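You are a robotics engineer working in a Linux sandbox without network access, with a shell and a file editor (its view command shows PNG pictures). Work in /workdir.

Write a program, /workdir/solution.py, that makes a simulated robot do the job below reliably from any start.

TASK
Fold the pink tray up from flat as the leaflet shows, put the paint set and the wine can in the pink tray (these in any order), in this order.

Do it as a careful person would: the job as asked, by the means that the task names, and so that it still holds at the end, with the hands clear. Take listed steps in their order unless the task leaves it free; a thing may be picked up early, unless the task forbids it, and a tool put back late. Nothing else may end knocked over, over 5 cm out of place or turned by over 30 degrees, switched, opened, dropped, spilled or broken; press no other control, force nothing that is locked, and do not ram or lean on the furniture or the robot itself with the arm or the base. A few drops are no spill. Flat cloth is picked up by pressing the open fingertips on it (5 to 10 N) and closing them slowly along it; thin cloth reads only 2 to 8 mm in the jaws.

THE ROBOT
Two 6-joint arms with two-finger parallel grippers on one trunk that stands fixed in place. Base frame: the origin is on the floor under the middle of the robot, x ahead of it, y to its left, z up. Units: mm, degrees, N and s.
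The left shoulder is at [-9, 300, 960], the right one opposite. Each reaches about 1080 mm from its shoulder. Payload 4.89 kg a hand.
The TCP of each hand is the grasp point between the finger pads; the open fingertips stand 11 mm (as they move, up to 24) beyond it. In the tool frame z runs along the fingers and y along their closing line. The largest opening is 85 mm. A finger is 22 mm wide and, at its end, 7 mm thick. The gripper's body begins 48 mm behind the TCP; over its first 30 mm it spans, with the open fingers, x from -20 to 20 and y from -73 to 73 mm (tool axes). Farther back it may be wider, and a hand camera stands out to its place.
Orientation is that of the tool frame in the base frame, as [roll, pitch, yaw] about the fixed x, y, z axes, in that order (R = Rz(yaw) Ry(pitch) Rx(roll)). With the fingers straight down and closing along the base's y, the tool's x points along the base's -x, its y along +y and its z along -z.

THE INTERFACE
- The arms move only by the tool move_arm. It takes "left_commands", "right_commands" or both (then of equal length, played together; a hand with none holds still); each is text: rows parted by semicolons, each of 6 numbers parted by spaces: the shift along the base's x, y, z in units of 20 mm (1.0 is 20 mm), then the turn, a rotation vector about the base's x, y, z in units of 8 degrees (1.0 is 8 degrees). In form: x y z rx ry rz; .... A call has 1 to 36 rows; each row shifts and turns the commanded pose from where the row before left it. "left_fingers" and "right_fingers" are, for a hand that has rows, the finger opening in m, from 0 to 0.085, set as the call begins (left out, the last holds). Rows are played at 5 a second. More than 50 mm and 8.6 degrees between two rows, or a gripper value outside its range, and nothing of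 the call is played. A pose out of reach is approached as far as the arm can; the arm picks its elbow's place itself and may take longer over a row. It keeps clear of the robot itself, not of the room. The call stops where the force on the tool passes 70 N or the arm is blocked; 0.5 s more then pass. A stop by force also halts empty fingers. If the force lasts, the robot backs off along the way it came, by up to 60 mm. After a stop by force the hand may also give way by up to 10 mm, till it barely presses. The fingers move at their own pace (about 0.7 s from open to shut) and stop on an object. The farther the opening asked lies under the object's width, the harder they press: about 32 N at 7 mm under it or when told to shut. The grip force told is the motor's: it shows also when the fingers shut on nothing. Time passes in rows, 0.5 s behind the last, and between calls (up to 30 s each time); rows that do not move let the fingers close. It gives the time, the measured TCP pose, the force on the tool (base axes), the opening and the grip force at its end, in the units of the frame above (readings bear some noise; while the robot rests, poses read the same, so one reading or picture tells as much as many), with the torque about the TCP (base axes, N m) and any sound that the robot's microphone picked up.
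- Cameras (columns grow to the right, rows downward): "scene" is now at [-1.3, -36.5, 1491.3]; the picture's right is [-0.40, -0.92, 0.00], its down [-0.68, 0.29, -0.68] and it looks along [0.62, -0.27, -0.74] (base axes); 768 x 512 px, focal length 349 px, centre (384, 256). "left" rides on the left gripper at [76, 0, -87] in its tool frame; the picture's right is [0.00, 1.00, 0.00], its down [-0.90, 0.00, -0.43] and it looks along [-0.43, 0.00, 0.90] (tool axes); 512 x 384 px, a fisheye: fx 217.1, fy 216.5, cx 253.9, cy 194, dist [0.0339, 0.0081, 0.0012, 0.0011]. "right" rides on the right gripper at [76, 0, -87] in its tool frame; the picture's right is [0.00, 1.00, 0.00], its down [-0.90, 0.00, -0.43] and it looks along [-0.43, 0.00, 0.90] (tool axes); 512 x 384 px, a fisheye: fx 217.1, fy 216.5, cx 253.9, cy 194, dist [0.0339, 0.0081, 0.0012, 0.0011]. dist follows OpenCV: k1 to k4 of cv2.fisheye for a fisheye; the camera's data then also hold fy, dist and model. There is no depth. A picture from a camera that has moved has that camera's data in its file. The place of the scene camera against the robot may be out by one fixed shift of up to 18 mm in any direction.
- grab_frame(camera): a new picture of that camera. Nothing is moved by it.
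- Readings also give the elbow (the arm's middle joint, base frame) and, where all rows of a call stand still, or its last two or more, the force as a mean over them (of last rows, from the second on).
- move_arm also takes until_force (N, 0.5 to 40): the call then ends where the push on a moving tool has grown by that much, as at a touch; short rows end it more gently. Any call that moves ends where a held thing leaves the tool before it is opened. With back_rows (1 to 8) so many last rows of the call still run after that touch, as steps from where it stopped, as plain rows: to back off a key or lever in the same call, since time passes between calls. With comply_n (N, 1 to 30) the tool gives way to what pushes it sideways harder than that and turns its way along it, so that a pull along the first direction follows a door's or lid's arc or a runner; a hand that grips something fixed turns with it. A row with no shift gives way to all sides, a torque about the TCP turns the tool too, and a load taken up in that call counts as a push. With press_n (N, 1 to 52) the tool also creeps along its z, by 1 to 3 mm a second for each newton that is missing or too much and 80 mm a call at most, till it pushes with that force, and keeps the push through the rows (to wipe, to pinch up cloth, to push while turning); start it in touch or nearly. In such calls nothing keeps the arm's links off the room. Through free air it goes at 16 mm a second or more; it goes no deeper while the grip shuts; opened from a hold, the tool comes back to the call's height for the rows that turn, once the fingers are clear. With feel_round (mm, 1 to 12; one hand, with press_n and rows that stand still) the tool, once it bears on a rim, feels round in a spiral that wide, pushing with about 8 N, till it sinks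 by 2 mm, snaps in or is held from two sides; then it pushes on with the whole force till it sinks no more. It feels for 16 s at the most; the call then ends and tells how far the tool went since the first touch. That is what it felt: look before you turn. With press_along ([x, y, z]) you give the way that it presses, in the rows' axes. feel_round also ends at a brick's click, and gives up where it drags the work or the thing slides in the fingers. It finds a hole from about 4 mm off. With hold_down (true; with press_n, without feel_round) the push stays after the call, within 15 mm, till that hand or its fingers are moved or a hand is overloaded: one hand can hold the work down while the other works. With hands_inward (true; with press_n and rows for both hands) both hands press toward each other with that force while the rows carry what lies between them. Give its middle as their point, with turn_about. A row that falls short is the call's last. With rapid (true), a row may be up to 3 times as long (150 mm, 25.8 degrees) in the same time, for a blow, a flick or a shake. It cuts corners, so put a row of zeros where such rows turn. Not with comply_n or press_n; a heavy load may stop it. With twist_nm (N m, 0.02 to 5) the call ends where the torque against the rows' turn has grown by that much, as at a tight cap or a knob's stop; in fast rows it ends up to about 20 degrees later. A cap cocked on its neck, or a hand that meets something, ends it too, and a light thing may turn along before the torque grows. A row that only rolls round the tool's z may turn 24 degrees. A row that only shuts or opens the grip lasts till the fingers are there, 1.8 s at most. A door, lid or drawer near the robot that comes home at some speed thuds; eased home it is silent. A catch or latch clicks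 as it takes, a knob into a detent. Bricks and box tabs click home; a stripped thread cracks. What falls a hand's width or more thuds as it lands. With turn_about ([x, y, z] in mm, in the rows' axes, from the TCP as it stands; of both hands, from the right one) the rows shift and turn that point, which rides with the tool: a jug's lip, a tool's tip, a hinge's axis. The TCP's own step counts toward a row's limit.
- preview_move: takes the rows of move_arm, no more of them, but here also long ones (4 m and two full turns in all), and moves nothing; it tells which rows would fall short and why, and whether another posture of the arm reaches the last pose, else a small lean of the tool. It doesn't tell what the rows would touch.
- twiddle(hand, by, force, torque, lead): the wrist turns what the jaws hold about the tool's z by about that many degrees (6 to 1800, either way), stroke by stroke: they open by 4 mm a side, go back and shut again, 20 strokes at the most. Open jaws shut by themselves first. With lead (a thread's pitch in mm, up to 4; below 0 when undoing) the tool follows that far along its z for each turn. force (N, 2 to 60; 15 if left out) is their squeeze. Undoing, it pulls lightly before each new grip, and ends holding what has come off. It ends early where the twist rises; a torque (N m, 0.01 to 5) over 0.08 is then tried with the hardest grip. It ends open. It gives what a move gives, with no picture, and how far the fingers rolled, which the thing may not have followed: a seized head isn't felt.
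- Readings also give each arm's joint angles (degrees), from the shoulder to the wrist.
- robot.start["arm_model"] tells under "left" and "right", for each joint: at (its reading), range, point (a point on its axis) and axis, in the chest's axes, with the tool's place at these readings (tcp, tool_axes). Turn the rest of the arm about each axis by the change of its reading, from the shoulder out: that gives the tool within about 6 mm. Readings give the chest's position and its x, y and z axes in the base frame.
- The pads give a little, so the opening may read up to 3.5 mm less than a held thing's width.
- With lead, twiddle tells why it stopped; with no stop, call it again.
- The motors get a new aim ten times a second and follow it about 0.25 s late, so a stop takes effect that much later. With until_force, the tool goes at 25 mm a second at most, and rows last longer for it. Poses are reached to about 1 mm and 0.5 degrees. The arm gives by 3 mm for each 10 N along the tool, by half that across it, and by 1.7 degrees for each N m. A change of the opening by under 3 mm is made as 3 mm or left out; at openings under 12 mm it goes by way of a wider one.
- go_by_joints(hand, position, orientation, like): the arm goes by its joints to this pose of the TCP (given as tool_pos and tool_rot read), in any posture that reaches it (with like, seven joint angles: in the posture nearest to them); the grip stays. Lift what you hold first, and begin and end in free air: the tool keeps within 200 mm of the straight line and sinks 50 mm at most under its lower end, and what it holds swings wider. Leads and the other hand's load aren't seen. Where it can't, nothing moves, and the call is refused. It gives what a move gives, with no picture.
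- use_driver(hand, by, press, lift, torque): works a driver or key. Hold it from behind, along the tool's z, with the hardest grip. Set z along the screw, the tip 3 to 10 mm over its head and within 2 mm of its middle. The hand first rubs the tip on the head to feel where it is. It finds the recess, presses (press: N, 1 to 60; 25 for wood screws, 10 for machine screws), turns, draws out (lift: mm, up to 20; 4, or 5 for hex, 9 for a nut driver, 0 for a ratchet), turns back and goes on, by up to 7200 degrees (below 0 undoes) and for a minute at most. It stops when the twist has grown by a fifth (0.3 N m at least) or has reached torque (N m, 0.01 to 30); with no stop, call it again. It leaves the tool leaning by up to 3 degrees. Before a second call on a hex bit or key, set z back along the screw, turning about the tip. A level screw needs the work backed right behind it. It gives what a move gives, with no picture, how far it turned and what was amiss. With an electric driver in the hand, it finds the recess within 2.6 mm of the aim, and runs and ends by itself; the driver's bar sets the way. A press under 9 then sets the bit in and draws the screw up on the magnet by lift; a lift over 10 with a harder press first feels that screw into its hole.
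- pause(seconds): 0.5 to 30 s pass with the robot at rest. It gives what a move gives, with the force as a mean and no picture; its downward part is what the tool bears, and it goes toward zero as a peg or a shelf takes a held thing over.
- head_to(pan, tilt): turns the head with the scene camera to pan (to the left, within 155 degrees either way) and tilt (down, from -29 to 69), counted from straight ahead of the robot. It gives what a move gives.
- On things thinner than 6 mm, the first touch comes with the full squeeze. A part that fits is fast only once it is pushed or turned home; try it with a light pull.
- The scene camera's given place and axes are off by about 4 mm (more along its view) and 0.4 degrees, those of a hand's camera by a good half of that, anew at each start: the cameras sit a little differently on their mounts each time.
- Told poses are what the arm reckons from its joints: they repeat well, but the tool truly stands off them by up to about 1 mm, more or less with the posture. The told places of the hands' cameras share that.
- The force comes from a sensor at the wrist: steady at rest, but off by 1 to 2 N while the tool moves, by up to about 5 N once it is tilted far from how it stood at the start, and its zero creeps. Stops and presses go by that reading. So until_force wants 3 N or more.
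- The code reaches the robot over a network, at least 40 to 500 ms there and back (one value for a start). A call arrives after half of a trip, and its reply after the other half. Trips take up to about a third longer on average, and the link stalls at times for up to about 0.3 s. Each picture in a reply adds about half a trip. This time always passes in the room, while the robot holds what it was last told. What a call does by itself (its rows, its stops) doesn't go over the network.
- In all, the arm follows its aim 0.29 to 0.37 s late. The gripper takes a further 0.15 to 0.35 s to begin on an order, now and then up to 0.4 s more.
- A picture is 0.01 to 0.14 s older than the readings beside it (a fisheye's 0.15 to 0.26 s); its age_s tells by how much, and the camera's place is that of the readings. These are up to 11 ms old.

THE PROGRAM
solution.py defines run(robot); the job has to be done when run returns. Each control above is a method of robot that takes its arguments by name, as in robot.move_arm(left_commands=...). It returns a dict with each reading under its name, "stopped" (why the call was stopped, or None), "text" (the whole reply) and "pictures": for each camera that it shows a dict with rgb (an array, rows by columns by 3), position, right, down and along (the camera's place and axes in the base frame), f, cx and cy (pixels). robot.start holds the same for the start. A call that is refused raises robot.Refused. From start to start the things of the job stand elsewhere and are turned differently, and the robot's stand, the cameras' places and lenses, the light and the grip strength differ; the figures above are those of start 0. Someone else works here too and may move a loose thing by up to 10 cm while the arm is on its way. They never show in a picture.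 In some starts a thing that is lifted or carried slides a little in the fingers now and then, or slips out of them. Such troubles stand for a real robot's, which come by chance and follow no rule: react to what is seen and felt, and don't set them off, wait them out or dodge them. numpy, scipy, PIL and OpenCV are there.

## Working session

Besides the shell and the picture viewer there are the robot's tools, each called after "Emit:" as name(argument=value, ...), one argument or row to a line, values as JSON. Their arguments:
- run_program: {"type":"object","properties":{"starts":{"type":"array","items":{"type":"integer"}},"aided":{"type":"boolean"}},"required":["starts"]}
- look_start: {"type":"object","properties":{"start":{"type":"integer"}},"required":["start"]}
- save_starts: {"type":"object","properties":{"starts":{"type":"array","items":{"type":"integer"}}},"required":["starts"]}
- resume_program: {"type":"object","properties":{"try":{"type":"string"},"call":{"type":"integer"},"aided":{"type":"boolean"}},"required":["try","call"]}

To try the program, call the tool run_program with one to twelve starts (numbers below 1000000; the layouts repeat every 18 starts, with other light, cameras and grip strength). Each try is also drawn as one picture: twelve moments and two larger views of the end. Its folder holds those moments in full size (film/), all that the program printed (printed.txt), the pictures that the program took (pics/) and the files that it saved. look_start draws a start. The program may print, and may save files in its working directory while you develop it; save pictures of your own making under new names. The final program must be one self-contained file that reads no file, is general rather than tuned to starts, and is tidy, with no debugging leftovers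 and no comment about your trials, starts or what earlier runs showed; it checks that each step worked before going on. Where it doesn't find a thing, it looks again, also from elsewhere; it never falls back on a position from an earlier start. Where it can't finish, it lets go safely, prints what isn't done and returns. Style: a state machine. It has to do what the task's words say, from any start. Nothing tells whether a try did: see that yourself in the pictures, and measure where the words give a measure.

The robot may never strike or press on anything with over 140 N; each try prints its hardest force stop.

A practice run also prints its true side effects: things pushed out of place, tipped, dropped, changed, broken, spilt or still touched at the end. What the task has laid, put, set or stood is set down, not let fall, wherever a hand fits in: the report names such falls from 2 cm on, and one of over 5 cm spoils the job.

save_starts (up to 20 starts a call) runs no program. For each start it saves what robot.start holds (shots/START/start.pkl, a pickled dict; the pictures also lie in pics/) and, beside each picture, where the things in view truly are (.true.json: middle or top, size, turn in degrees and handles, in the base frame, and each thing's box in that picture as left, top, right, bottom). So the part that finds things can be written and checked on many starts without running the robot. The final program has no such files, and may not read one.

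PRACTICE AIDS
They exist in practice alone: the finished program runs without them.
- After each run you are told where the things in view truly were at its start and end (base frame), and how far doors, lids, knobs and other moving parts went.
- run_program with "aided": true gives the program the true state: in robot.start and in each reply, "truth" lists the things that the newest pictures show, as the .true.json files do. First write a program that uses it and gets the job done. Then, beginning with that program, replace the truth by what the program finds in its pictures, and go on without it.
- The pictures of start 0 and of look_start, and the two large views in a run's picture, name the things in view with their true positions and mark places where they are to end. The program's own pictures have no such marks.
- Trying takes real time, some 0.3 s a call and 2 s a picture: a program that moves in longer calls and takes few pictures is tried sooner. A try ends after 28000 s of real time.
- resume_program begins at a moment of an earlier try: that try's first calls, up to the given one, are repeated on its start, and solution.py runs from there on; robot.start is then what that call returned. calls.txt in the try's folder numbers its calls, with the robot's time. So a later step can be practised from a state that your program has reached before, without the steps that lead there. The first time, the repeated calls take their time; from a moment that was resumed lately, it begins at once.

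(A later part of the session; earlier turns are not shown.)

Emit:
run_program(
  starts=[60,61,62,63,65,71],
  aided=true,
)

```text
start 60: the program ran to its end; ended at 157 s after 63 calls; force stops 0; side effects: none; picture: runs/032_start60/film.png
truly, at the start (base frame, mm): pink tray middle [746.0, -159.0, 741.0], turned 33.0 degrees; paint set middle [391.0, -169.0, 758.0], turned 42.0 degrees; pink tray inside top [744.0, -156.0, 742.0], turned 33.0 degrees; wine can middle [1006.0, -242.0, 787.0], turned -49.0 degrees; leaflet middle [626.0, 177.0, 873.0], turned -14.0 degrees; pink tray left inner wall middle [585.0, -266.0, 741.0], turned to 0.0 degrees (shut 90.0, open 0.0); pink tray left wall top middle [608.0, -250.0, 741.0], turned to 0.0 degrees (shut 90.0, open 0.0); pink tray back wall middle [693.0, -78.0, 741.0], turned to 0.0 degrees (shut 90.0, open 0.0); pink tray left back ear middle [577.0, -157.0, 741.0], turned to 0.0 degrees (shut 90.0, open 0.0); pink tray left front ear middle [682.0, -316.0, 741.0], turned to 0.0 degrees (shut 90.0, open 0.0); pink tray left outer wall middle [632.0, -235.0, 741.0], turned to 0.0 degrees (shut 90.0, open 0.0); pink tray right back ear middle [811.0, -2.0, 741.0], turned to 0.0 degrees (shut 90.0, open 0.0)
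truly, at the end (base frame, mm): pink tray middle [709.0, -285.0, 741.0], turned 5.0 degrees; paint set middle [391.0, -169.0, 758.0], turned 42.0 degrees; pink tray inside top [708.0, -281.0, 742.0], turned 5.0 degrees; wine can middle [758.0, -282.0, 789.0], turned -49.0 degrees; pink tray front wall middle [715.0, -358.0, 767.0], turned to 84.9 degrees (shut 90.0, open 0.0); pink tray left front ear middle [576.0, -376.0, 765.0], turned to -9.7 degrees (shut 90.0, open 0.0); pink tray right front ear middle [855.0, -351.0, 765.0], turned to -9.7 degrees (shut 90.0, open 0.0); pink tray left outer wall middle [572.0, -297.0, 741.0], turned to 0.0 degrees (shut 90.0, open 0.0); pink tray left wall top middle [544.0, -300.0, 741.0], turned to 0.0 degrees (shut 90.0, open 0.0); pink tray right outer wall middle [845.0, -273.0, 741.0], turned to 0.1 degrees (shut 90.0, open 0.0); pink tray left inner wall middle [516.0, -302.0, 741.0], turned to 0.0 degrees (shut 90.0, open 0.0); pink tray right wall top middle [873.0, -271.0, 741.0], turned to -0.0 degrees (shut 90.0, open 0.0); leaflet middle [626.0, 177.0, 873.0], turned -14.0 degrees; pink tray right inner wall middle [901.0, -268.0, 741.0], turned to -0.0 degrees (shut 90.0, open 0.0); pink tray back wall middle [700.0, -188.0, 741.0], turned to 0.0 degrees (shut 90.0, open 0.0); pink tray left back ear middle [561.0, -202.0, 741.0], turned to 0.2 degrees (shut 90.0, open 0.0)
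truly, parts that move: pink tray left inner wall turns from 90 (shut) to 0 (open) degrees: 0 at the start, 0 to 0 on the way, 0 at the end; pink tray left wall top turns from 90 (shut) to 0 (open) degrees: 0 at the start, 0 to 0 on the way, 0 at the end; pink tray back wall turns from 90 (shut) to 0 (open) degrees: 0 at the start, -0.1 to 0.2 on the way, 0 at the end; pink tray left back ear turns from 90 (shut) to 0 (open) degrees: 0 at the start, 0 to 0.2 on the way, 0.2 at the end; pink tray left front ear turns from 90 (shut) to 0 (open) degrees: 0 at the start, -25.1 to 0 on the way, -9.7 at the end; pink tray left outer wall turns from 90 (shut) to 0 (open) degrees: 0 at the start, 0 to 0.1 on the way, 0 at the end; pink tray right back ear turns from 90 (shut) to 0 (open) degrees: 0 at the start, 0 to 0.2 on the way, 0.2 at the end; pink tray front wall turns from 90 (shut) to 0 (open) degrees: 0 at the start, 0 to 148.1 on the way, 84.9 at the end
The tray is folded and loaded.

start 61: the program ran to its end; ended at 151 s after 66 calls; force stops 0; side effects: none; picture: runs/032_start61/film.png
truly, at the start (base frame, mm): pink tray middle [740.0, -53.0, 741.0], turned 16.0 degrees; paint set middle [463.0, 25.0, 758.0], turned -116.0 degrees; pink tray inside top [739.0, -49.0, 742.0], turned 16.0 degrees; wine can middle [1033.0, 113.0, 787.0], turned 91.0 degrees; leaflet middle [719.0, 323.0, 873.0], turned -10.0 degrees; pink tray left front ear middle [633.0, -184.0, 741.0], turned to -0.0 degrees (shut 90.0, open 0.0); pink tray left back ear middle [579.0, 0.0, 741.0], turned to -0.0 degrees (shut 90.0, open 0.0); pink tray back wall middle [713.0, 41.0, 741.0], turned to -0.0 degrees (shut 90.0, open 0.0); pink tray left inner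 wall middle [555.0, -107.0, 741.0], turned to -0.0 degrees (shut 90.0, open 0.0); pink tray left wall top middle [582.0, -99.0, 741.0], turned to -0.0 degrees (shut 90.0, open 0.0); pink tray left outer wall middle [609.0, -91.0, 741.0], turned to 0.0 degrees (shut 90.0, open 0.0); pink tray front wall middle [768.0, -146.0, 741.0], turned to -0.0 degrees (shut 90.0, open 0.0); pink tray right back ear middle [848.0, 79.0, 741.0], turned to -0.0 degrees (shut 90.0, open 0.0); pink tray right outer wall middle [872.0, -14.0, 741.0], turned to 0.0 degrees (shut 90.0, open 0.0); pink tray right wall top middle [899.0, -6.0, 741.0], turned to -0.0 degrees (shut 90.0, open 0.0); pink tray right front ear middle [902.0, -105.0, 741.0], turned to -0.0 degrees (shut 90.0, open 0.0)
truly, at the end (base frame, mm): pink tray middle [747.0, -136.0, 741.0], turned 3.0 degrees; paint set middle [463.0, 25.0, 758.0], turned -116.0 degrees; pink tray inside top [747.0, -132.0, 742.0], turned 3.0 degrees; wine can middle [797.0, -135.0, 789.0], turned 84.0 degrees; pink tray front wall middle [751.0, -209.0, 767.0], turned to 85.8 degrees (shut 90.0, open 0.0); pink tray left front ear middle [612.0, -223.0, 765.0], turned to -11.9 degrees (shut 90.0, open 0.0); pink tray left outer wall middle [610.0, -143.0, 741.0], turned to 0.0 degrees (shut 90.0, open 0.0); pink tray right outer wall middle [884.0, -129.0, 741.0], turned to 0.1 degrees (shut 90.0, open 0.0); pink tray left wall top middle [582.0, -145.0, 741.0], turned to 0.0 degrees (shut 90.0, open 0.0); pink tray right wall top middle [912.0, -128.0, 741.0], turned to 0.0 degrees (shut 90.0, open 0.0); pink tray left inner wall middle [554.0, -146.0, 741.0], turned to 0.0 degrees (shut 90.0, open 0.0); pink tray right inner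 wall middle [940.0, -126.0, 741.0], turned to 0.0 degrees (shut 90.0, open 0.0); pink tray back wall middle [742.0, -39.0, 741.0], turned to 0.0 degrees (shut 90.0, open 0.0); leaflet middle [719.0, 323.0, 873.0], turned -10.0 degrees; pink tray left back ear middle [602.0, -48.0, 741.0], turned to 0.0 degrees (shut 90.0, open 0.0); pink tray right back ear middle [882.0, -34.0, 741.0], turned to 0.0 degrees (shut 90.0, open 0.0)
truly, parts that move: pink tray left front ear turns from 90 (shut) to 0 (open) degrees: -0 at the start, -27.7 to -0 on the way, -11.9 at the end; pink tray left back ear turns from 90 (shut) to 0 (open) degrees: -0 at the start, -0 to -0 on the way, 0 at the end; pink tray back wall turns from 90 (shut) to 0 (open) degrees: -0 at the start, -0.1 to -0 on the way, 0 at the end; pink tray left inner wall turns from 90 (shut) to 0 (open) degrees: -0 at the start, -0 to -0 on the way, 0 at the end; pink tray left wall top turns from 90 (shut) to 0 (open) degrees: -0 at the start, -0 to -0 on the way, 0 at the end; pink tray left outer wall turns from 90 (shut) to 0 (open) degrees: 0 at the start, 0 to 0 on the way, 0 at the end; pink tray front wall turns from 90 (shut) to 0 (open) degrees: -0 at the start, -0 to 150.2 on the way, 85.8 at the end; pink tray right back ear turns from 90 (shut) to 0 (open) degrees: -0 at the start, -0 to -0 on the way, 0 at the end
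The tray is folded and loaded.

start 62: the program ran to its end; ended at 150 s after 64 calls; force stops 0; side effects: none; picture: runs/032_start62/film.png
truly, at the start (base frame, mm): pink tray middle [762.0, 10.0, 741.0], turned 27.0 degrees; paint set middle [417.0, -28.0, 758.0], turned -59.0 degrees; pink tray inside top [761.0, 13.0, 742.0], turned 27.0 degrees; wine can middle [1033.0, 124.0, 787.0], turned -49.0 degrees; leaflet middle [593.0, 283.0, 873.0], turned 9.0 degrees; pink tray left front ear middle [680.0, -138.0, 741.0], turned to -0.0 degrees (shut 90.0, open 0.0); pink tray left inner wall middle [590.0, -77.0, 741.0], turned to -0.0 degrees (shut 90.0, open 0.0); pink tray left wall top middle [615.0, -64.0, 741.0], turned to -0.0 degrees (shut 90.0, open 0.0); pink tray left outer wall middle [640.0, -51.0, 741.0], turned to 0.0 degrees (shut 90.0, open 0.0); pink tray front wall middle [806.0, -77.0, 741.0], turned to -0.0 degrees (shut 90.0, open 0.0); pink tray back wall middle [719.0, 97.0, 741.0], turned to -0.0 degrees (shut 90.0, open 0.0); pink tray left back ear middle [594.0, 33.0, 741.0], turned to -0.0 degrees (shut 90.0, open 0.0); pink tray right back ear middle [845.0, 158.0, 741.0], turned to -0.0 degrees (shut 90.0, open 0.0)
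truly, at the end (base frame, mm): pink tray middle [793.0, -86.0, 741.0], turned 15.0 degrees; paint set middle [417.0, -28.0, 758.0], turned -59.0 degrees; pink tray inside top [791.0, -83.0, 742.0], turned 15.0 degrees; wine can middle [841.0, -74.0, 789.0], turned -54.0 degrees; pink tray front wall middle [812.0, -157.0, 767.0], turned to 85.8 degrees (shut 90.0, open 0.0); pink tray left front ear middle [679.0, -200.0, 765.0], turned to -11.6 degrees (shut 90.0, open 0.0); pink tray right front ear middle [948.0, -126.0, 765.0], turned to -11.6 degrees (shut 90.0, open 0.0); pink tray left outer wall middle [660.0, -123.0, 741.0], turned to 0.0 degrees (shut 90.0, open 0.0); pink tray left wall top middle [633.0, -130.0, 741.0], turned to -0.0 degrees (shut 90.0, open 0.0); pink tray left inner wall middle [606.0, -137.0, 741.0], turned to -0.0 degrees (shut 90.0, open 0.0); leaflet middle [593.0, 283.0, 873.0], turned 9.0 degrees; pink tray right outer wall middle [925.0, -50.0, 741.0], turned to 0.1 degrees (shut 90.0, open 0.0); pink tray right wall top middle [952.0, -43.0, 741.0], turned to 0.0 degrees (shut 90.0, open 0.0); pink tray back wall middle [767.0, 7.0, 741.0], turned to 0.0 degrees (shut 90.0, open 0.0); pink tray left back ear middle [632.0, -31.0, 741.0], turned to 0.0 degrees (shut 90.0, open 0.0); pink tray right inner wall middle [979.0, -35.0, 741.0], turned to -0.0 degrees (shut 90.0, open 0.0)
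truly, parts that move: pink tray left front ear turns from 90 (shut) to 0 (open) degrees: -0 at the start, -27.7 to -0 on the way, -11.6 at the end; pink tray left inner wall turns from 90 (shut) to 0 (open) degrees: -0 at the start, -0 to -0 on the way, -0 at the end; pink tray left wall top turns from 90 (shut) to 0 (open) degrees: -0 at the start, -0 to -0 on the way, -0 at the end; pink tray left outer wall turns from 90 (shut) to 0 (open) degrees: 0 at the start, 0 to 0 on the way, 0 at the end; pink tray front wall turns from 90 (shut) to 0 (open) degrees: -0 at the start, -0 to 150 on the way, 85.8 at the end; pink tray back wall turns from 90 (shut) to 0 (open) degrees: -0 at the start, -0.1 to -0 on the way, 0 at the end; pink tray left back ear turns from 90 (shut) to 0 (open) degrees: -0 at the start, -0 to -0 on the way, 0 at the end; pink tray right back ear turns from 90 (shut) to 0 (open) degrees: -0 at the start, -0 to 0.1 on the way, 0.1 at the end
The tray is folded and loaded.

start 63: the program ran to its end; ended at 145 s after 55 calls; force stops 0; side effects: none; picture: runs/032_start63/film.png
truly, at the start (base frame, mm): pink tray middle [726.0, -87.0, 741.0], turned 138.0 degrees; paint set middle [420.0, -127.0, 758.0], turned 87.0 degrees; pink tray inside top [723.0, -90.0, 742.0], turned 138.0 degrees; wine can middle [921.0, 97.0, 787.0], turned -111.0 degrees; leaflet middle [596.0, 242.0, 873.0], turned -15.0 degrees; pink tray right inner wall middle [581.0, 41.0, 741.0], turned to -0.0 degrees (shut 90.0, open 0.0); pink tray right wall top middle [602.0, 22.0, 741.0], turned to -0.0 degrees (shut 90.0, open 0.0); pink tray right front ear middle [684.0, 77.0, 741.0], turned to -0.0 degrees (shut 90.0, open 0.0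); pink tray right outer wall middle [623.0, 4.0, 741.0], turned to 0.0 degrees (shut 90.0, open 0.0); pink tray left back ear middle [767.0, -252.0, 741.0], turned to -0.0 degrees (shut 90.0, open 0.0); pink tray right back ear middle [558.0, -66.0, 741.0], turned to -0.0 degrees (shut 90.0, open 0.0); pink tray back wall middle [662.0, -160.0, 741.0], turned to -0.0 degrees (shut 90.0, open 0.0); pink tray left outer wall middle [828.0, -178.0, 741.0], turned to 0.0 degrees (shut 90.0, open 0.0); pink tray left wall top middle [850.0, -197.0, 741.0], turned to -0.0 degrees (shut 90.0, open 0.0); pink tray left inner wall middle [871.0, -215.0, 741.0], turned to -0.0 degrees (shut 90.0, open 0.0); pink tray front wall middle [790.0, -14.0, 741.0], turned to -0.0 degrees (shut 90.0, open 0.0)
truly, at the end (base frame, mm): pink tray middle [705.0, -189.0, 741.0], turned 155.0 degrees; paint set middle [420.0, -127.0, 758.0], turned 87.0 degrees; pink tray inside top [704.0, -193.0, 742.0], turned 155.0 degrees; wine can middle [659.0, -169.0, 789.0], turned -120.0 degrees; pink tray left back ear middle [798.0, -321.0, 765.0], turned to -11.7 degrees (shut 90.0, open 0.0); pink tray back wall middle [674.0, -255.0, 767.0], turned to 86.2 degrees (shut 90.0, open 0.0); pink tray left outer wall middle [829.0, -248.0, 741.0], turned to 0.1 degrees (shut 90.0, open 0.0); pink tray left wall top middle [855.0, -260.0, 741.0], turned to 0.0 degrees (shut 90.0, open 0.0); pink tray left inner wall middle [880.0, -272.0, 741.0], turned to 0.0 degrees (shut 90.0, open 0.0); pink tray right back ear middle [545.0, -201.0, 765.0], turned to -11.7 degrees (shut 90.0, open 0.0); leaflet middle [596.0, 242.0, 873.0], turned -15.0 degrees; pink tray left front ear middle [873.0,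 -163.0, 741.0], turned to 0.1 degrees (shut 90.0, open 0.0); pink tray right outer wall middle [581.0, -131.0, 741.0], turned to 0.1 degrees (shut 90.0, open 0.0); pink tray front wall middle [747.0, -102.0, 741.0], turned to 0.1 degrees (shut 90.0, open 0.0); pink tray right wall top middle [556.0, -119.0, 741.0], turned to 0.0 degrees (shut 90.0, open 0.0); pink tray right inner wall middle [531.0, -107.0, 741.0], turned to 0.0 degrees (shut 90.0, open 0.0)
truly, parts that move: pink tray right inner wall turns from 90 (shut) to 0 (open) degrees: -0 at the start, -0 to -0 on the way, 0 at the end; pink tray right wall top turns from 90 (shut) to 0 (open) degrees: -0 at the start, -0 to -0 on the way, 0 at the end; pink tray right front ear turns from 90 (shut) to 0 (open) degrees: -0 at the start, -0 to 0.3 on the way, 0.1 at the end; pink tray right outer wall turns from 90 (shut) to 0 (open) degrees: 0 at the start, 0 to 0.1 on the way, 0.1 at the end; pink tray left back ear turns from 90 (shut) to 0 (open) degrees: -0 at the start, -27.7 to 0.1 on the way, -11.7 at the end; pink tray right back ear turns from 90 (shut) to 0 (open) degrees: -0 at the start, -27.7 to 0.3 on the way, -11.7 at the end; pink tray back wall turns from 90 (shut) to 0 (open) degrees: -0 at the start, -0 to 149.6 on the way, 86.2 at the end; pink tray left outer wall turns from 90 (shut) to 0 (open) degrees: 0 at the start, 0 to 0.1 on the way, 0.1 at the end
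The tray is folded and loaded.

start 65: the program ran to its end; ended at 138 s after 61 calls; force stops 0; side effects: none; picture: runs/032_start65/film.png
truly, at the start (base frame, mm): pink tray middle [659.0, -28.0, 741.0], turned 0.0 degrees; paint set middle [327.0, 30.0, 758.0], turned -171.0 degrees; pink tray inside top [659.0, -24.0, 742.0], turned 0.0 degrees; wine can middle [1050.0, 64.0, 787.0], turned -9.0 degrees; leaflet middle [594.0, 277.0, 873.0], turned -21.0 degrees; pink tray left back ear middle [518.0, 67.0, 741.0], turned to -0.0 degrees (shut 90.0, open 0.0); pink tray left front ear middle [519.0, -125.0, 741.0], turned to -0.0 degrees (shut 90.0, open 0.0); pink tray front wall middle [660.0, -125.0, 741.0], turned to -0.0 degrees (shut 90.0, open 0.0); pink tray back wall middle [658.0, 69.0, 741.0], turned to -0.0 degrees (shut 90.0, open 0.0); pink tray left outer wall middle [522.0, -29.0, 741.0], turned to 0.0 degrees (shut 90.0, open 0.0); pink tray left wall top middle [493.0, -29.0, 741.0], turned to -0.0 degrees (shut 90.0, open 0.0); pink tray left inner wall middle [465.0, -29.0, 741.0], turned to -0.0 degrees (shut 90.0, open 0.0); pink tray right front ear middle [800.0, -122.0, 741.0], turned to -0.0 degrees (shut 90.0, open 0.0); pink tray right back ear middle [798.0, 69.0, 741.0], turned to -0.0 degrees (shut 90.0, open 0.0); pink tray right outer wall middle [796.0, -27.0, 741.0], turned to 0.0 degrees (shut 90.0, open 0.0); pink tray right wall top middle [824.0, -26.0, 741.0], turned to -0.0 degrees (shut 90.0, open 0.0)
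truly, at the end (base frame, mm): pink tray middle [671.0, -84.0, 741.0], turned 11.0 degrees; paint set middle [327.0, 30.0, 758.0], turned -171.0 degrees; pink tray inside top [670.0, -80.0, 742.0], turned 11.0 degrees; wine can middle [719.0, -75.0, 789.0], turned -7.0 degrees; pink tray front wall middle [684.0, -156.0, 767.0], turned to 86.1 degrees (shut 90.0, open 0.0); pink tray left front ear middle [549.0, -188.0, 765.0], turned to -11.9 degrees (shut 90.0, open 0.0); pink tray right front ear middle [823.0, -136.0, 765.0], turned to -11.9 degrees (shut 90.0, open 0.0); pink tray left outer wall middle [536.0, -110.0, 741.0], turned to 0.1 degrees (shut 90.0, open 0.0); leaflet middle [594.0, 277.0, 873.0], turned -21.0 degrees; pink tray left wall top middle [508.0, -115.0, 741.0], turned to 0.0 degrees (shut 90.0, open 0.0); pink tray left inner wall middle [481.0, -120.0, 741.0], turned to 0.0 degrees (shut 90.0, open 0.0); pink tray right outer wall middle [806.0, -59.0, 741.0], turned to 0.1 degrees (shut 90.0, open 0.0); pink tray right wall top middle [833.0, -54.0, 741.0], turned to 0.0 degrees (shut 90.0, open 0.0); pink tray back wall middle [653.0, 11.0, 741.0], turned to 0.0 degrees (shut 90.0, open 0.0); pink tray right inner wall middle [861.0, -49.0, 741.0], turned to 0.0 degrees (shut 90.0, open 0.0); pink tray left back ear middle [516.0, -16.0, 741.0], turned to 0.0 degrees (shut 90.0, open 0.0)
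truly, parts that move: pink tray left back ear turns from 90 (shut) to 0 (open) degrees: -0 at the start, -0 to -0 on the way, 0 at the end; pink tray left front ear turns from 90 (shut) to 0 (open) degrees: -0 at the start, -27.7 to -0 on the way, -11.9 at the end; pink tray front wall turns from 90 (shut) to 0 (open) degrees: -0 at the start, -0 to 150.2 on the way, 86.1 at the end; pink tray back wall turns from 90 (shut) to 0 (open) degrees: -0 at the start, -0.1 to -0 on the way, 0 at the end; pink tray left outer wall turns from 90 (shut) to 0 (open) degrees: 0 at the start, 0 to 0.1 on the way, 0.1 at the end; pink tray left wall top turns from 90 (shut) to 0 (open) degrees: -0 at the start, -0 to -0 on the way, 0 at the end; pink tray left inner wall turns from 90 (shut) to 0 (open) degrees: -0 at the start, -0 to -0 on the way, 0 at the end; pink tray right front ear turns from 90 (shut) to 0 (open) degrees: -0 at the start, -27.7 to -0 on the way, -11.9 at the end
The tray is folded and loaded.

start 71: the program ran to its end; ended at 139 s after 55 calls; force stops 0; side effects: none; picture: runs/032_start71/film.png
truly, at the start (base frame, mm): pink tray middle [680.0, 31.0, 741.0], turned -42.0 degrees; paint set middle [393.0, -11.0, 758.0], turned -48.0 degrees; pink tray inside top [682.0, 34.0, 742.0], turned -42.0 degrees; wine can middle [994.0, -19.0, 787.0], turned 103.0 degrees; pink tray left back ear middle [639.0, 195.0, 741.0], turned to -0.0 degrees (shut 90.0, open 0.0); pink tray left inner wall middle [536.0, 160.0, 741.0], turned to -0.0 degrees (shut 90.0, open 0.0); pink tray left wall top middle [557.0, 141.0, 741.0], turned to -0.0 degrees (shut 90.0, open 0.0); leaflet middle [730.0, 354.0, 873.0], turned -13.0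 degrees; pink tray left outer wall middle [578.0, 122.0, 741.0], turned to 0.0 degrees (shut 90.0, open 0.0); pink tray left front ear middle [512.0, 53.0, 741.0], turned to -0.0 degrees (shut 90.0, open 0.0); pink tray right front ear middle [721.0, -134.0, 741.0], turned to -0.0 degrees (shut 90.0, open 0.0); pink tray back wall middle [744.0, 103.0, 741.0], turned to -0.0 degrees (shut 90.0, open 0.0); pink tray right wall top middle [803.0, -79.0, 741.0], turned to -0.0 degrees (shut 90.0, open 0.0); pink tray right inner wall middle [824.0, -98.0, 741.0], turned to -0.0 degrees (shut 90.0, open 0.0); pink tray right outer wall middle [782.0, -60.0, 741.0], turned to 0.0 degrees (shut 90.0, open 0.0); pink tray front wall middle [615.0, -42.0, 741.0], turned to -0.0 degrees (shut 90.0, open 0.0)
truly, at the end (base frame, mm): pink tray middle [674.0, -91.0, 741.0], turned -19.0 degrees; paint set middle [393.0, -11.0, 758.0], turned -48.0 degrees; pink tray inside top [675.0, -88.0, 742.0], turned -19.0 degrees; wine can middle [626.0, -76.0, 789.0], turned 111.0 degrees; pink tray front wall middle [650.0, -160.0, 767.0], turned to 86.5 degrees (shut 90.0, open 0.0); pink tray right front ear middle [779.0, -212.0, 765.0], turned to -12.0 degrees (shut 90.0, open 0.0); pink tray right outer wall middle [803.0, -137.0, 741.0], turned to 0.0 degrees (shut 90.0, open 0.0); pink tray right wall top middle [830.0, -146.0, 741.0], turned to -0.0 degrees (shut 90.0, open 0.0); pink tray left front ear middle [516.0, -120.0, 765.0], turned to -12.0 degrees (shut 90.0, open 0.0); pink tray right inner wall middle [856.0, -155.0, 741.0], turned to -0.0 degrees (shut 90.0, open 0.0); pink tray left outer wall middle [545.0, -46.0, 741.0], turned to 0.1 degrees (shut 90.0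, open 0.0); pink tray back wall middle [706.0, 0.0, 741.0], turned to 0.0 degrees (shut 90.0, open 0.0); pink tray right back ear middle [838.0, -48.0, 741.0], turned to 0.2 degrees (shut 90.0, open 0.0); pink tray left wall top middle [518.0, -37.0, 741.0], turned to 0.0 degrees (shut 90.0, open 0.0); leaflet middle [730.0, 354.0, 873.0], turned -13.0 degrees; pink tray left inner wall middle [492.0, -28.0, 741.0], turned to 0.0 degrees (shut 90.0, open 0.0)
truly, parts that move: pink tray left back ear turns from 90 (shut) to 0 (open) degrees: -0 at the start, -0 to 0.3 on the way, 0.3 at the end; pink tray left inner wall turns from 90 (shut) to 0 (open) degrees: -0 at the start, -0 to -0 on the way, 0 at the end; pink tray left wall top turns from 90 (shut) to 0 (open) degrees: -0 at the start, -0 to -0 on the way, 0 at the end; pink tray left outer wall turns from 90 (shut) to 0 (open) degrees: 0 at the start, 0 to 0.1 on the way, 0.1 at the end; pink tray left front ear turns from 90 (shut) to 0 (open) degrees: -0 at the start, -27.8 to 0.3 on the way, -12 at the end; pink tray right front ear turns from 90 (shut) to 0 (open) degrees: -0 at the start, -27.8 to 0.2 on the way, -12 at the end; pink tray back wall turns from 90 (shut) to 0 (open) degrees: -0 at the start, -0.1 to -0 on the way, 0 at the end; pink tray right wall top turns from 90 (shut) to 0 (open) degrees: -0 at the start, -0 to -0 on the way, -0 at the end
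The tray is folded and loaded.
```

```bash
cd /workdir/runs; for r in 032_start*; do echo "== $r"; grep "SHIFT\|TRUE \|TROUBLE\|CANGRIP\|MOUNT\|moved leaflet\|moved paint" $r/log.txt | cut -c1-90 | sed 's/\] \[.*//' | uniq | head -14| tr '\n' '|'; echo; done; sed -n '/STATE load_can/,$p' 032_start62/log.txt | grep -v "fit match\|READ\|TRUE " | cut -c1-170 | head -24;  sed -n '/STATE load_can/,$p' 032_start65/log.txt | grep  "take\|load_can/\|moved" | cut -c1-170 | head -10
```

```text
== 032_start60
  TRUE      [746.0, -159.0, 741.0, 33.0|  SHIFT 1.5s [-100.0, -25.0, -0.0] PUSH [779.0, -284.0, 739.0, -5.0] cost 243|  TRUE      [697.0, -174.0, 741.0, 33.0|  SHIFT 1.1s [-25.0, -0.0, 0.0] PUSH [737.0, -284.0, 739.0, 6.0] cost 52|  TRUE      [681.0, -174.0, 741.0, 33.0|  SHIFT 1.0s [0.0, 0.0, 0.0] PUSH [721.0, -284.0, 739.0, 6.0] cost 14|  TRUE      [708.0, -285.0, 741.0, 5.0|  TRUE      [709.0, -285.0, 741.0, 5.0|  CANGRIP 1.8s right 11 16 0 73.0|  CANGRIP 2.0s right 11 16 0 73.0|  TRUE      [709.0, -285.0, 741.0, 5.0|LEFT MOUNT [0.44, -1.63, 0.79, 0.1, 0.2, -0.22]|
== 032_start61
  TRUE      [740.0, -53.0, 741.0, 16.0|  SHIFT 0.9s [0.0, 0.0, 0.0] PUSH [754.0, -135.0, 740.0, 2.0] cost 3|  TRUE      [746.0, -136.0, 741.0, 3.0|  TRUE      [747.0, -136.0, 741.0, 3.0|  CANGRIP 1.0s left 22 43 0 73.0|  CANGRIP 1.1s left 22 43 0 73.0|  TRUE      [747.0, -136.0, 741.0, 3.0|  CANGRIP 2.8s right 29 37 0 73.0|  CANGRIP 3.1s right 29 37 0 73.0|  CANGRIP 3.6s right 31 25 0 73.0|  TRUE      [747.0, -136.0, 741.0, 3.0|LEFT MOUNT [-0.16, -1.7, 6.31, 0.25, 0.01, -0.11]|
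== 032_start62
  TRUE      [762.0, 10.0, 741.0, 27.0|  SHIFT 1.2s [0.0, 0.0, 0.0] PUSH [798.0, -85.0, 740.0, 15.0] cost 8|  TRUE      [792.0, -86.0, 741.0, 15.0|  TRUE      [793.0, -86.0, 741.0, 15.0|  CANGRIP 1.2s left 13 34 27 85.0|  CANGRIP 1.1s left 13 37 27 85.0|  TRUE      [793.0, -86.0, 741.0, 15.0|  CANGRIP 2.0s right 29 40 0 73.0|  CANGRIP 2.4s right 29 40 0 73.0|  TRUE      [793.0, -86.0, 741.0, 15.0|LEFT MOUNT [-0.79, 0.05, 2.74, 0.25, 0.01, -0.1]|
== 032_start63
  TRUE      [726.0, -87.0, 741.0, -42.0|  SHIFT 1.5s [25.0, -50.0, 0.0] PUSH [680.0, -185.0, 741.0, -9.0] cost 84|  TRUE      [740.0, -123.0, 741.0, -41.0|  SHIFT 1.1s [0.0, 0.0, 0.0] PUSH [700.0, -185.0, 741.0, -24.0] cost 40|  TRUE      [705.0, -189.0, 741.0, -25.0|  CANGRIP 2.1s right 31 31 0 73.0|  CANGRIP 2.3s right 31 31 0 73.0|  TRUE      [705.0, -189.0, 741.0, -25.0|LEFT MOUNT [-2.19, 0.27, -2.91, 0.21, -0.01, -0.25]|
== 032_start65
  TRUE      [659.0, -28.0, 741.0, -0.0|  SHIFT 0.9s [0.0, 0.0, 0.0] PUSH [666.0, -85.0, 741.0, 11.0] cost 7|  TRUE      [670.0, -84.0, 741.0, 11.0|  TRUE      [671.0, -84.0, 741.0, 11.0|  CANGRIP 0.9s right 26 55 27 73.0|  CANGRIP 1.1s right 26 58 27 85.0|  TRUE      [671.0, -84.0, 741.0, 11.0|  CANGRIP 1.9s right 26 37 0 73.0|  CANGRIP 2.0s right 26 34 0 73.0|  TRUE      [671.0, -84.0, 741.0, 11.0|LEFT MOUNT [3.1, -1.7, -1.24, 0.15, 0.07, -0.03]|
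== 032_start71
  TRUE      [680.0, 31.0, 741.0, -42.0|  SHIFT 1.2s [50.0, -50.0, 0.0] PUSH [630.0, -85.0, 740.0, -4.0] cost 65|  TRUE      [711.0, -6.0, 741.0, -42.0|  SHIFT 1.2s [0.0, 0.0, 0.0] PUSH [668.0, -84.0, 740.0, -15.0] cost 28|  TRUE      [673.0, -91.0, 741.0, -19.0|  TRUE      [674.0, -91.0, 741.0, -19.0|  CANGRIP 2.5s right 23 34 0 73.0|  TRUE      [674.0, -91.0, 741.0, -19.0|LEFT MOUNT [-2.3, -0.51, 0.56, -0.02, -0.17, 0.05]|
STATE load_can after call 33 t81
   #34 t86 look/view_from_above/fly r 12 [807.3, -140.9, 909.4] [-180.0, 0.0, 106.0] F [0.0, -1.0, -0.0] g 85.2 j6 85  
   #35 t86 view_from_above/view/view grab_frame right
  CANGRIP 1.2s left 13 34 27 85.0
   #36 t91 make_way_for/stand_by/fly r 10 [793.7, -286.5, 910.0] [-180.0, 0.0, -179.0] F [-1.0, -0.0, -0.0] g 85.2 j6 -1  
   #37 t95 load_can/locate_can/fly l 12 [906.0, 95.0, 929.8] [180.0, 25.0, -167.0] F [-1.0, -1.0, -1.0] g 85.2 j6 27  
   #38 t95 locate_can/view/view grab_frame left
  CAN 0.1s [1037.0, 127.0, 740.0] true ([1033.0, 124.0, 787.0], -49.0)
  CANGRIP 1.1s left 13 37 27 85.0
   #39 t98 make_way_for/stand_by/fly r 5 [793.3, -287.0, 910.1] [-180.0, 0.0, -179.0] F [-0.0, 0.0, 0.0] g 85.2 j6 -1  
   #40 t100 load_can/locate_can/fly l 6 [968.4, 111.1, 865.0] [-180.0, 37.0, -167.0] F [-2.0, -2.0, -1.0] g 85.2 j6 23  
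   #41 t100 locate_can/view/view grab_frame left
  CAN 0.1s [1038.0, 126.0, 740.0] true ([1033.0, 124.0, 787.0], -49.0)
   #42 t102 HOOK/load_can/move l 8 [1011.7, 120.0, 825.0] [-180.0, 37.0, -167.0] F [-2.0, -2.0, -1.0] g 85.2 j6 22  
   #43 t104 load_can/take/grip l 1 [1011.7, 120.0, 825.4] [-180.0, 37.0, -167.0] F [-2.0, -2.0, -0.0] g 52.4 j6 22  
   #44 t107 HOOK/load_can/move l 11 [938.4, 78.9, 828.7] [-180.0, 37.0, -166.0] F [-2.0, -2.0, -3.0] g 52.4 j6 26  
      TRUTH moved wine can [1033.0, 125.0, 788.0] -> [959.0, 84.0, 791.0] yaw -49.0 tilt 0
   #45 t108 HOOK/load_can/probe l 7 [938.2, 78.7, 825.2] [-180.0, 37.0, -167.0] F [-1.0, -2.0, 0.0] g 52.4 j6 26  STOP stopped in row 5 (left hand): the force on the tool
      TRUTH moved wine can [959.0, 84.0, 791.0] -> [959.0, 84.0, 788.0] yaw -49.0 tilt 0
   #46 t110 HOOK/load_can/grip l 1 [938.2, 78.8, 825.3] [-180.0, 37.0, -167.0] F [-1.0, -2.0, -0.0] g 84.8 j6 26  
   #47 t112 HOOK/load_can/move l 6 [906.2, 71.3, 918.7] [-180.0, 37.0, -167.0] F [-2.0, -2.0, -1.0] g 84.8 j6 27  
STATE load_can after call 47 t112
   #48 t115 look/park_left/fly l 13 [480.3, 329.9, 1089.9] [180.0, 0.0, 90.0] F [-1.0, -1.0, 0.0] g 84.8 j6 -96  
   #49 t118 look/view_from_above/fly r 10 [807.3, -141.3, 910.4] [-180.0, 0.0, 106.0] F [0.0, -1.0, 0.0] g 85.2 j6 85  
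   #36 t86 load_can/locate_can/fly r 11 [934.0, 7.2, 931.2] [180.0, 40.0, -154.0] F [-2.0, 0.0, -5.0] g 85.3 j6 -7  
   #38 t89 load_can/locate_can/fly r 6 [990.0, 33.7, 866.3] [179.0, 58.0, -155.0] F [-2.0, 1.0, -5.0] g 85.3 j6 -5  
   #40 t92 HOOK/load_can/move r 8 [1029.1, 53.8, 826.2] [179.0, 58.0, -155.0] F [-2.0, 1.0, -5.0] g 85.3 j6 -4  
   #41 t94 load_can/take/grip r 1 [1029.2, 54.3, 826.1] [179.0, 58.0, -155.0] F [-3.0, 1.0, -6.0] g 51.3 j6 -4  
   #42 t96 HOOK/load_can/move r 11 [953.7, 17.1, 829.0] [179.0, 58.0, -155.0] F [-3.0, 2.0, -7.0] g 51.3 j6 -5  
      TRUTH moved wine can [1050.0, 64.0, 788.0] -> [975.0, 27.0, 790.0] yaw -9.0 tilt 0
   #43 t98 HOOK/load_can/probe r 7 [953.6, 17.4, 826.0] [179.0, 58.0, -155.0] F [-2.0, 1.0, -5.0] g 51.3 j6 -5  STOP stopped in row 5 (right hand): the force on the tool 
      TRUTH moved wine can [975.0, 27.0, 790.0] -> [975.0, 28.0, 788.0] yaw -9.0 tilt 0
   #44 t100 HOOK/load_can/grip r 1 [953.6, 17.4, 826.1] [179.0, 58.0, -155.0] F [-2.0, 2.0, -6.0] g 85.3 j6 -5  
   #45 t102 HOOK/load_can/move r 6 [911.7, -3.3, 905.5] [179.0, 58.0, -155.0] F [-3.0, 2.0, -6.0] g 85.3 j6 -5  
```

```bash
cd /workdir/runs && grep -n -B7 -A7 "TROUBLE" 030_start13/log.txt | grep -v "fit match\|READ\|TRUE " | cut -c1-230 | head -24; grep -h "moved" 032_start61/log.txt | cut -c1-110 | head -8
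```

```text
341-   #222 t574 load_can/locate_can/fly r 6 [888.1, -67.0, 854.8] [-180.0, 18.0, -157.0] F [0.0, 0.0, 2.0] g 85.1 j6 -9  
342-   #223 t574 locate_can/view/view grab_frame right
343-  CAN 0.1s [945.0, -43.0, 741.0] true ([945.0, -43.0, 787.0], 153.0)
344-   #224 t577 HOOK/load_can/move r 9 [945.8, -43.4, 814.2] [-180.0, 18.0, -157.0] F [-0.0, 1.0, 0.0] g 85.1 j6 -8  
345-   #225 t579 load_can/take/grip r 1 [945.9, -43.5, 814.5] [-180.0, 18.0, -157.0] F [0.0, 0.0, 1.0] g 52.8 j6 -8  
346-   #226 t583 load_can/put_in_tray/move r 20 [765.3, -53.3, 837.2] [180.0, 18.0, -157.0] F [0.0, 1.0, -1.0] g 32.8 j6 -5  STOP stopped in row 12 (right hand): the held thing left the tool; the commanded pose is now the measured
347-      TRUTH moved wine can [945.0, -43.0, 787.0] -> [827.0, -44.0, 787.0] yaw 130.0 tilt 0
348:TROUBLE the right hand stopped in row 12 (right hand): the held thing left the tool; the commanded pose is now the measured one
349-   #227 t587 clear_hands/let_go/probe r 15 [765.3, -53.2, 766.4] [180.0, 18.0, -157.0] F [2.0, 1.0, 3.0] g 0.0 j6 -5  
350-   #228 t588 clear_hands/let_go/move r 4 [745.7, -61.5, 833.1] [180.0, 18.0, -157.0] F [1.0, 0.0, 0.0] g 0.0 j6 -6  
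351-   #229 t591 clear_hands/stand_by/fly r 9 [613.4, -311.8, 911.4] [180.0, 0.0, 180.0] F [-0.0, 0.0, 0.0] g 85.1 j6 -3  
352-STATE load_can after call 229 t591
353-   #230 t594 look/view_from_above/fly r 7 [669.6, -111.2, 910.8] [-180.0, -0.0, -180.0] F [-1.0, -0.0, 1.0] g 85.1 j6 15  
354-   #231 t594 view_from_above/view/view grab_frame right
      TRUTH moved wine can [1033.0, 113.0, 787.0] -> [959.0, 72.0, 790.0] yaw 91.0 tilt 0
      TRUTH moved wine can [959.0, 72.0, 787.0] -> [904.0, 87.0, 787.0] yaw 93.0 tilt 0
      TRUTH moved wine can [904.0, 87.0, 787.0] -> [797.0, -135.0, 865.0] yaw 84.0 tilt 0
      TRUTH moved wine can [797.0, -135.0, 865.0] -> [797.0, -135.0, 814.0] yaw 84.0 tilt 0
      TRUTH moved wine can [797.0, -135.0, 814.0] -> [797.0, -135.0, 789.0] yaw 84.0 tilt 0
```

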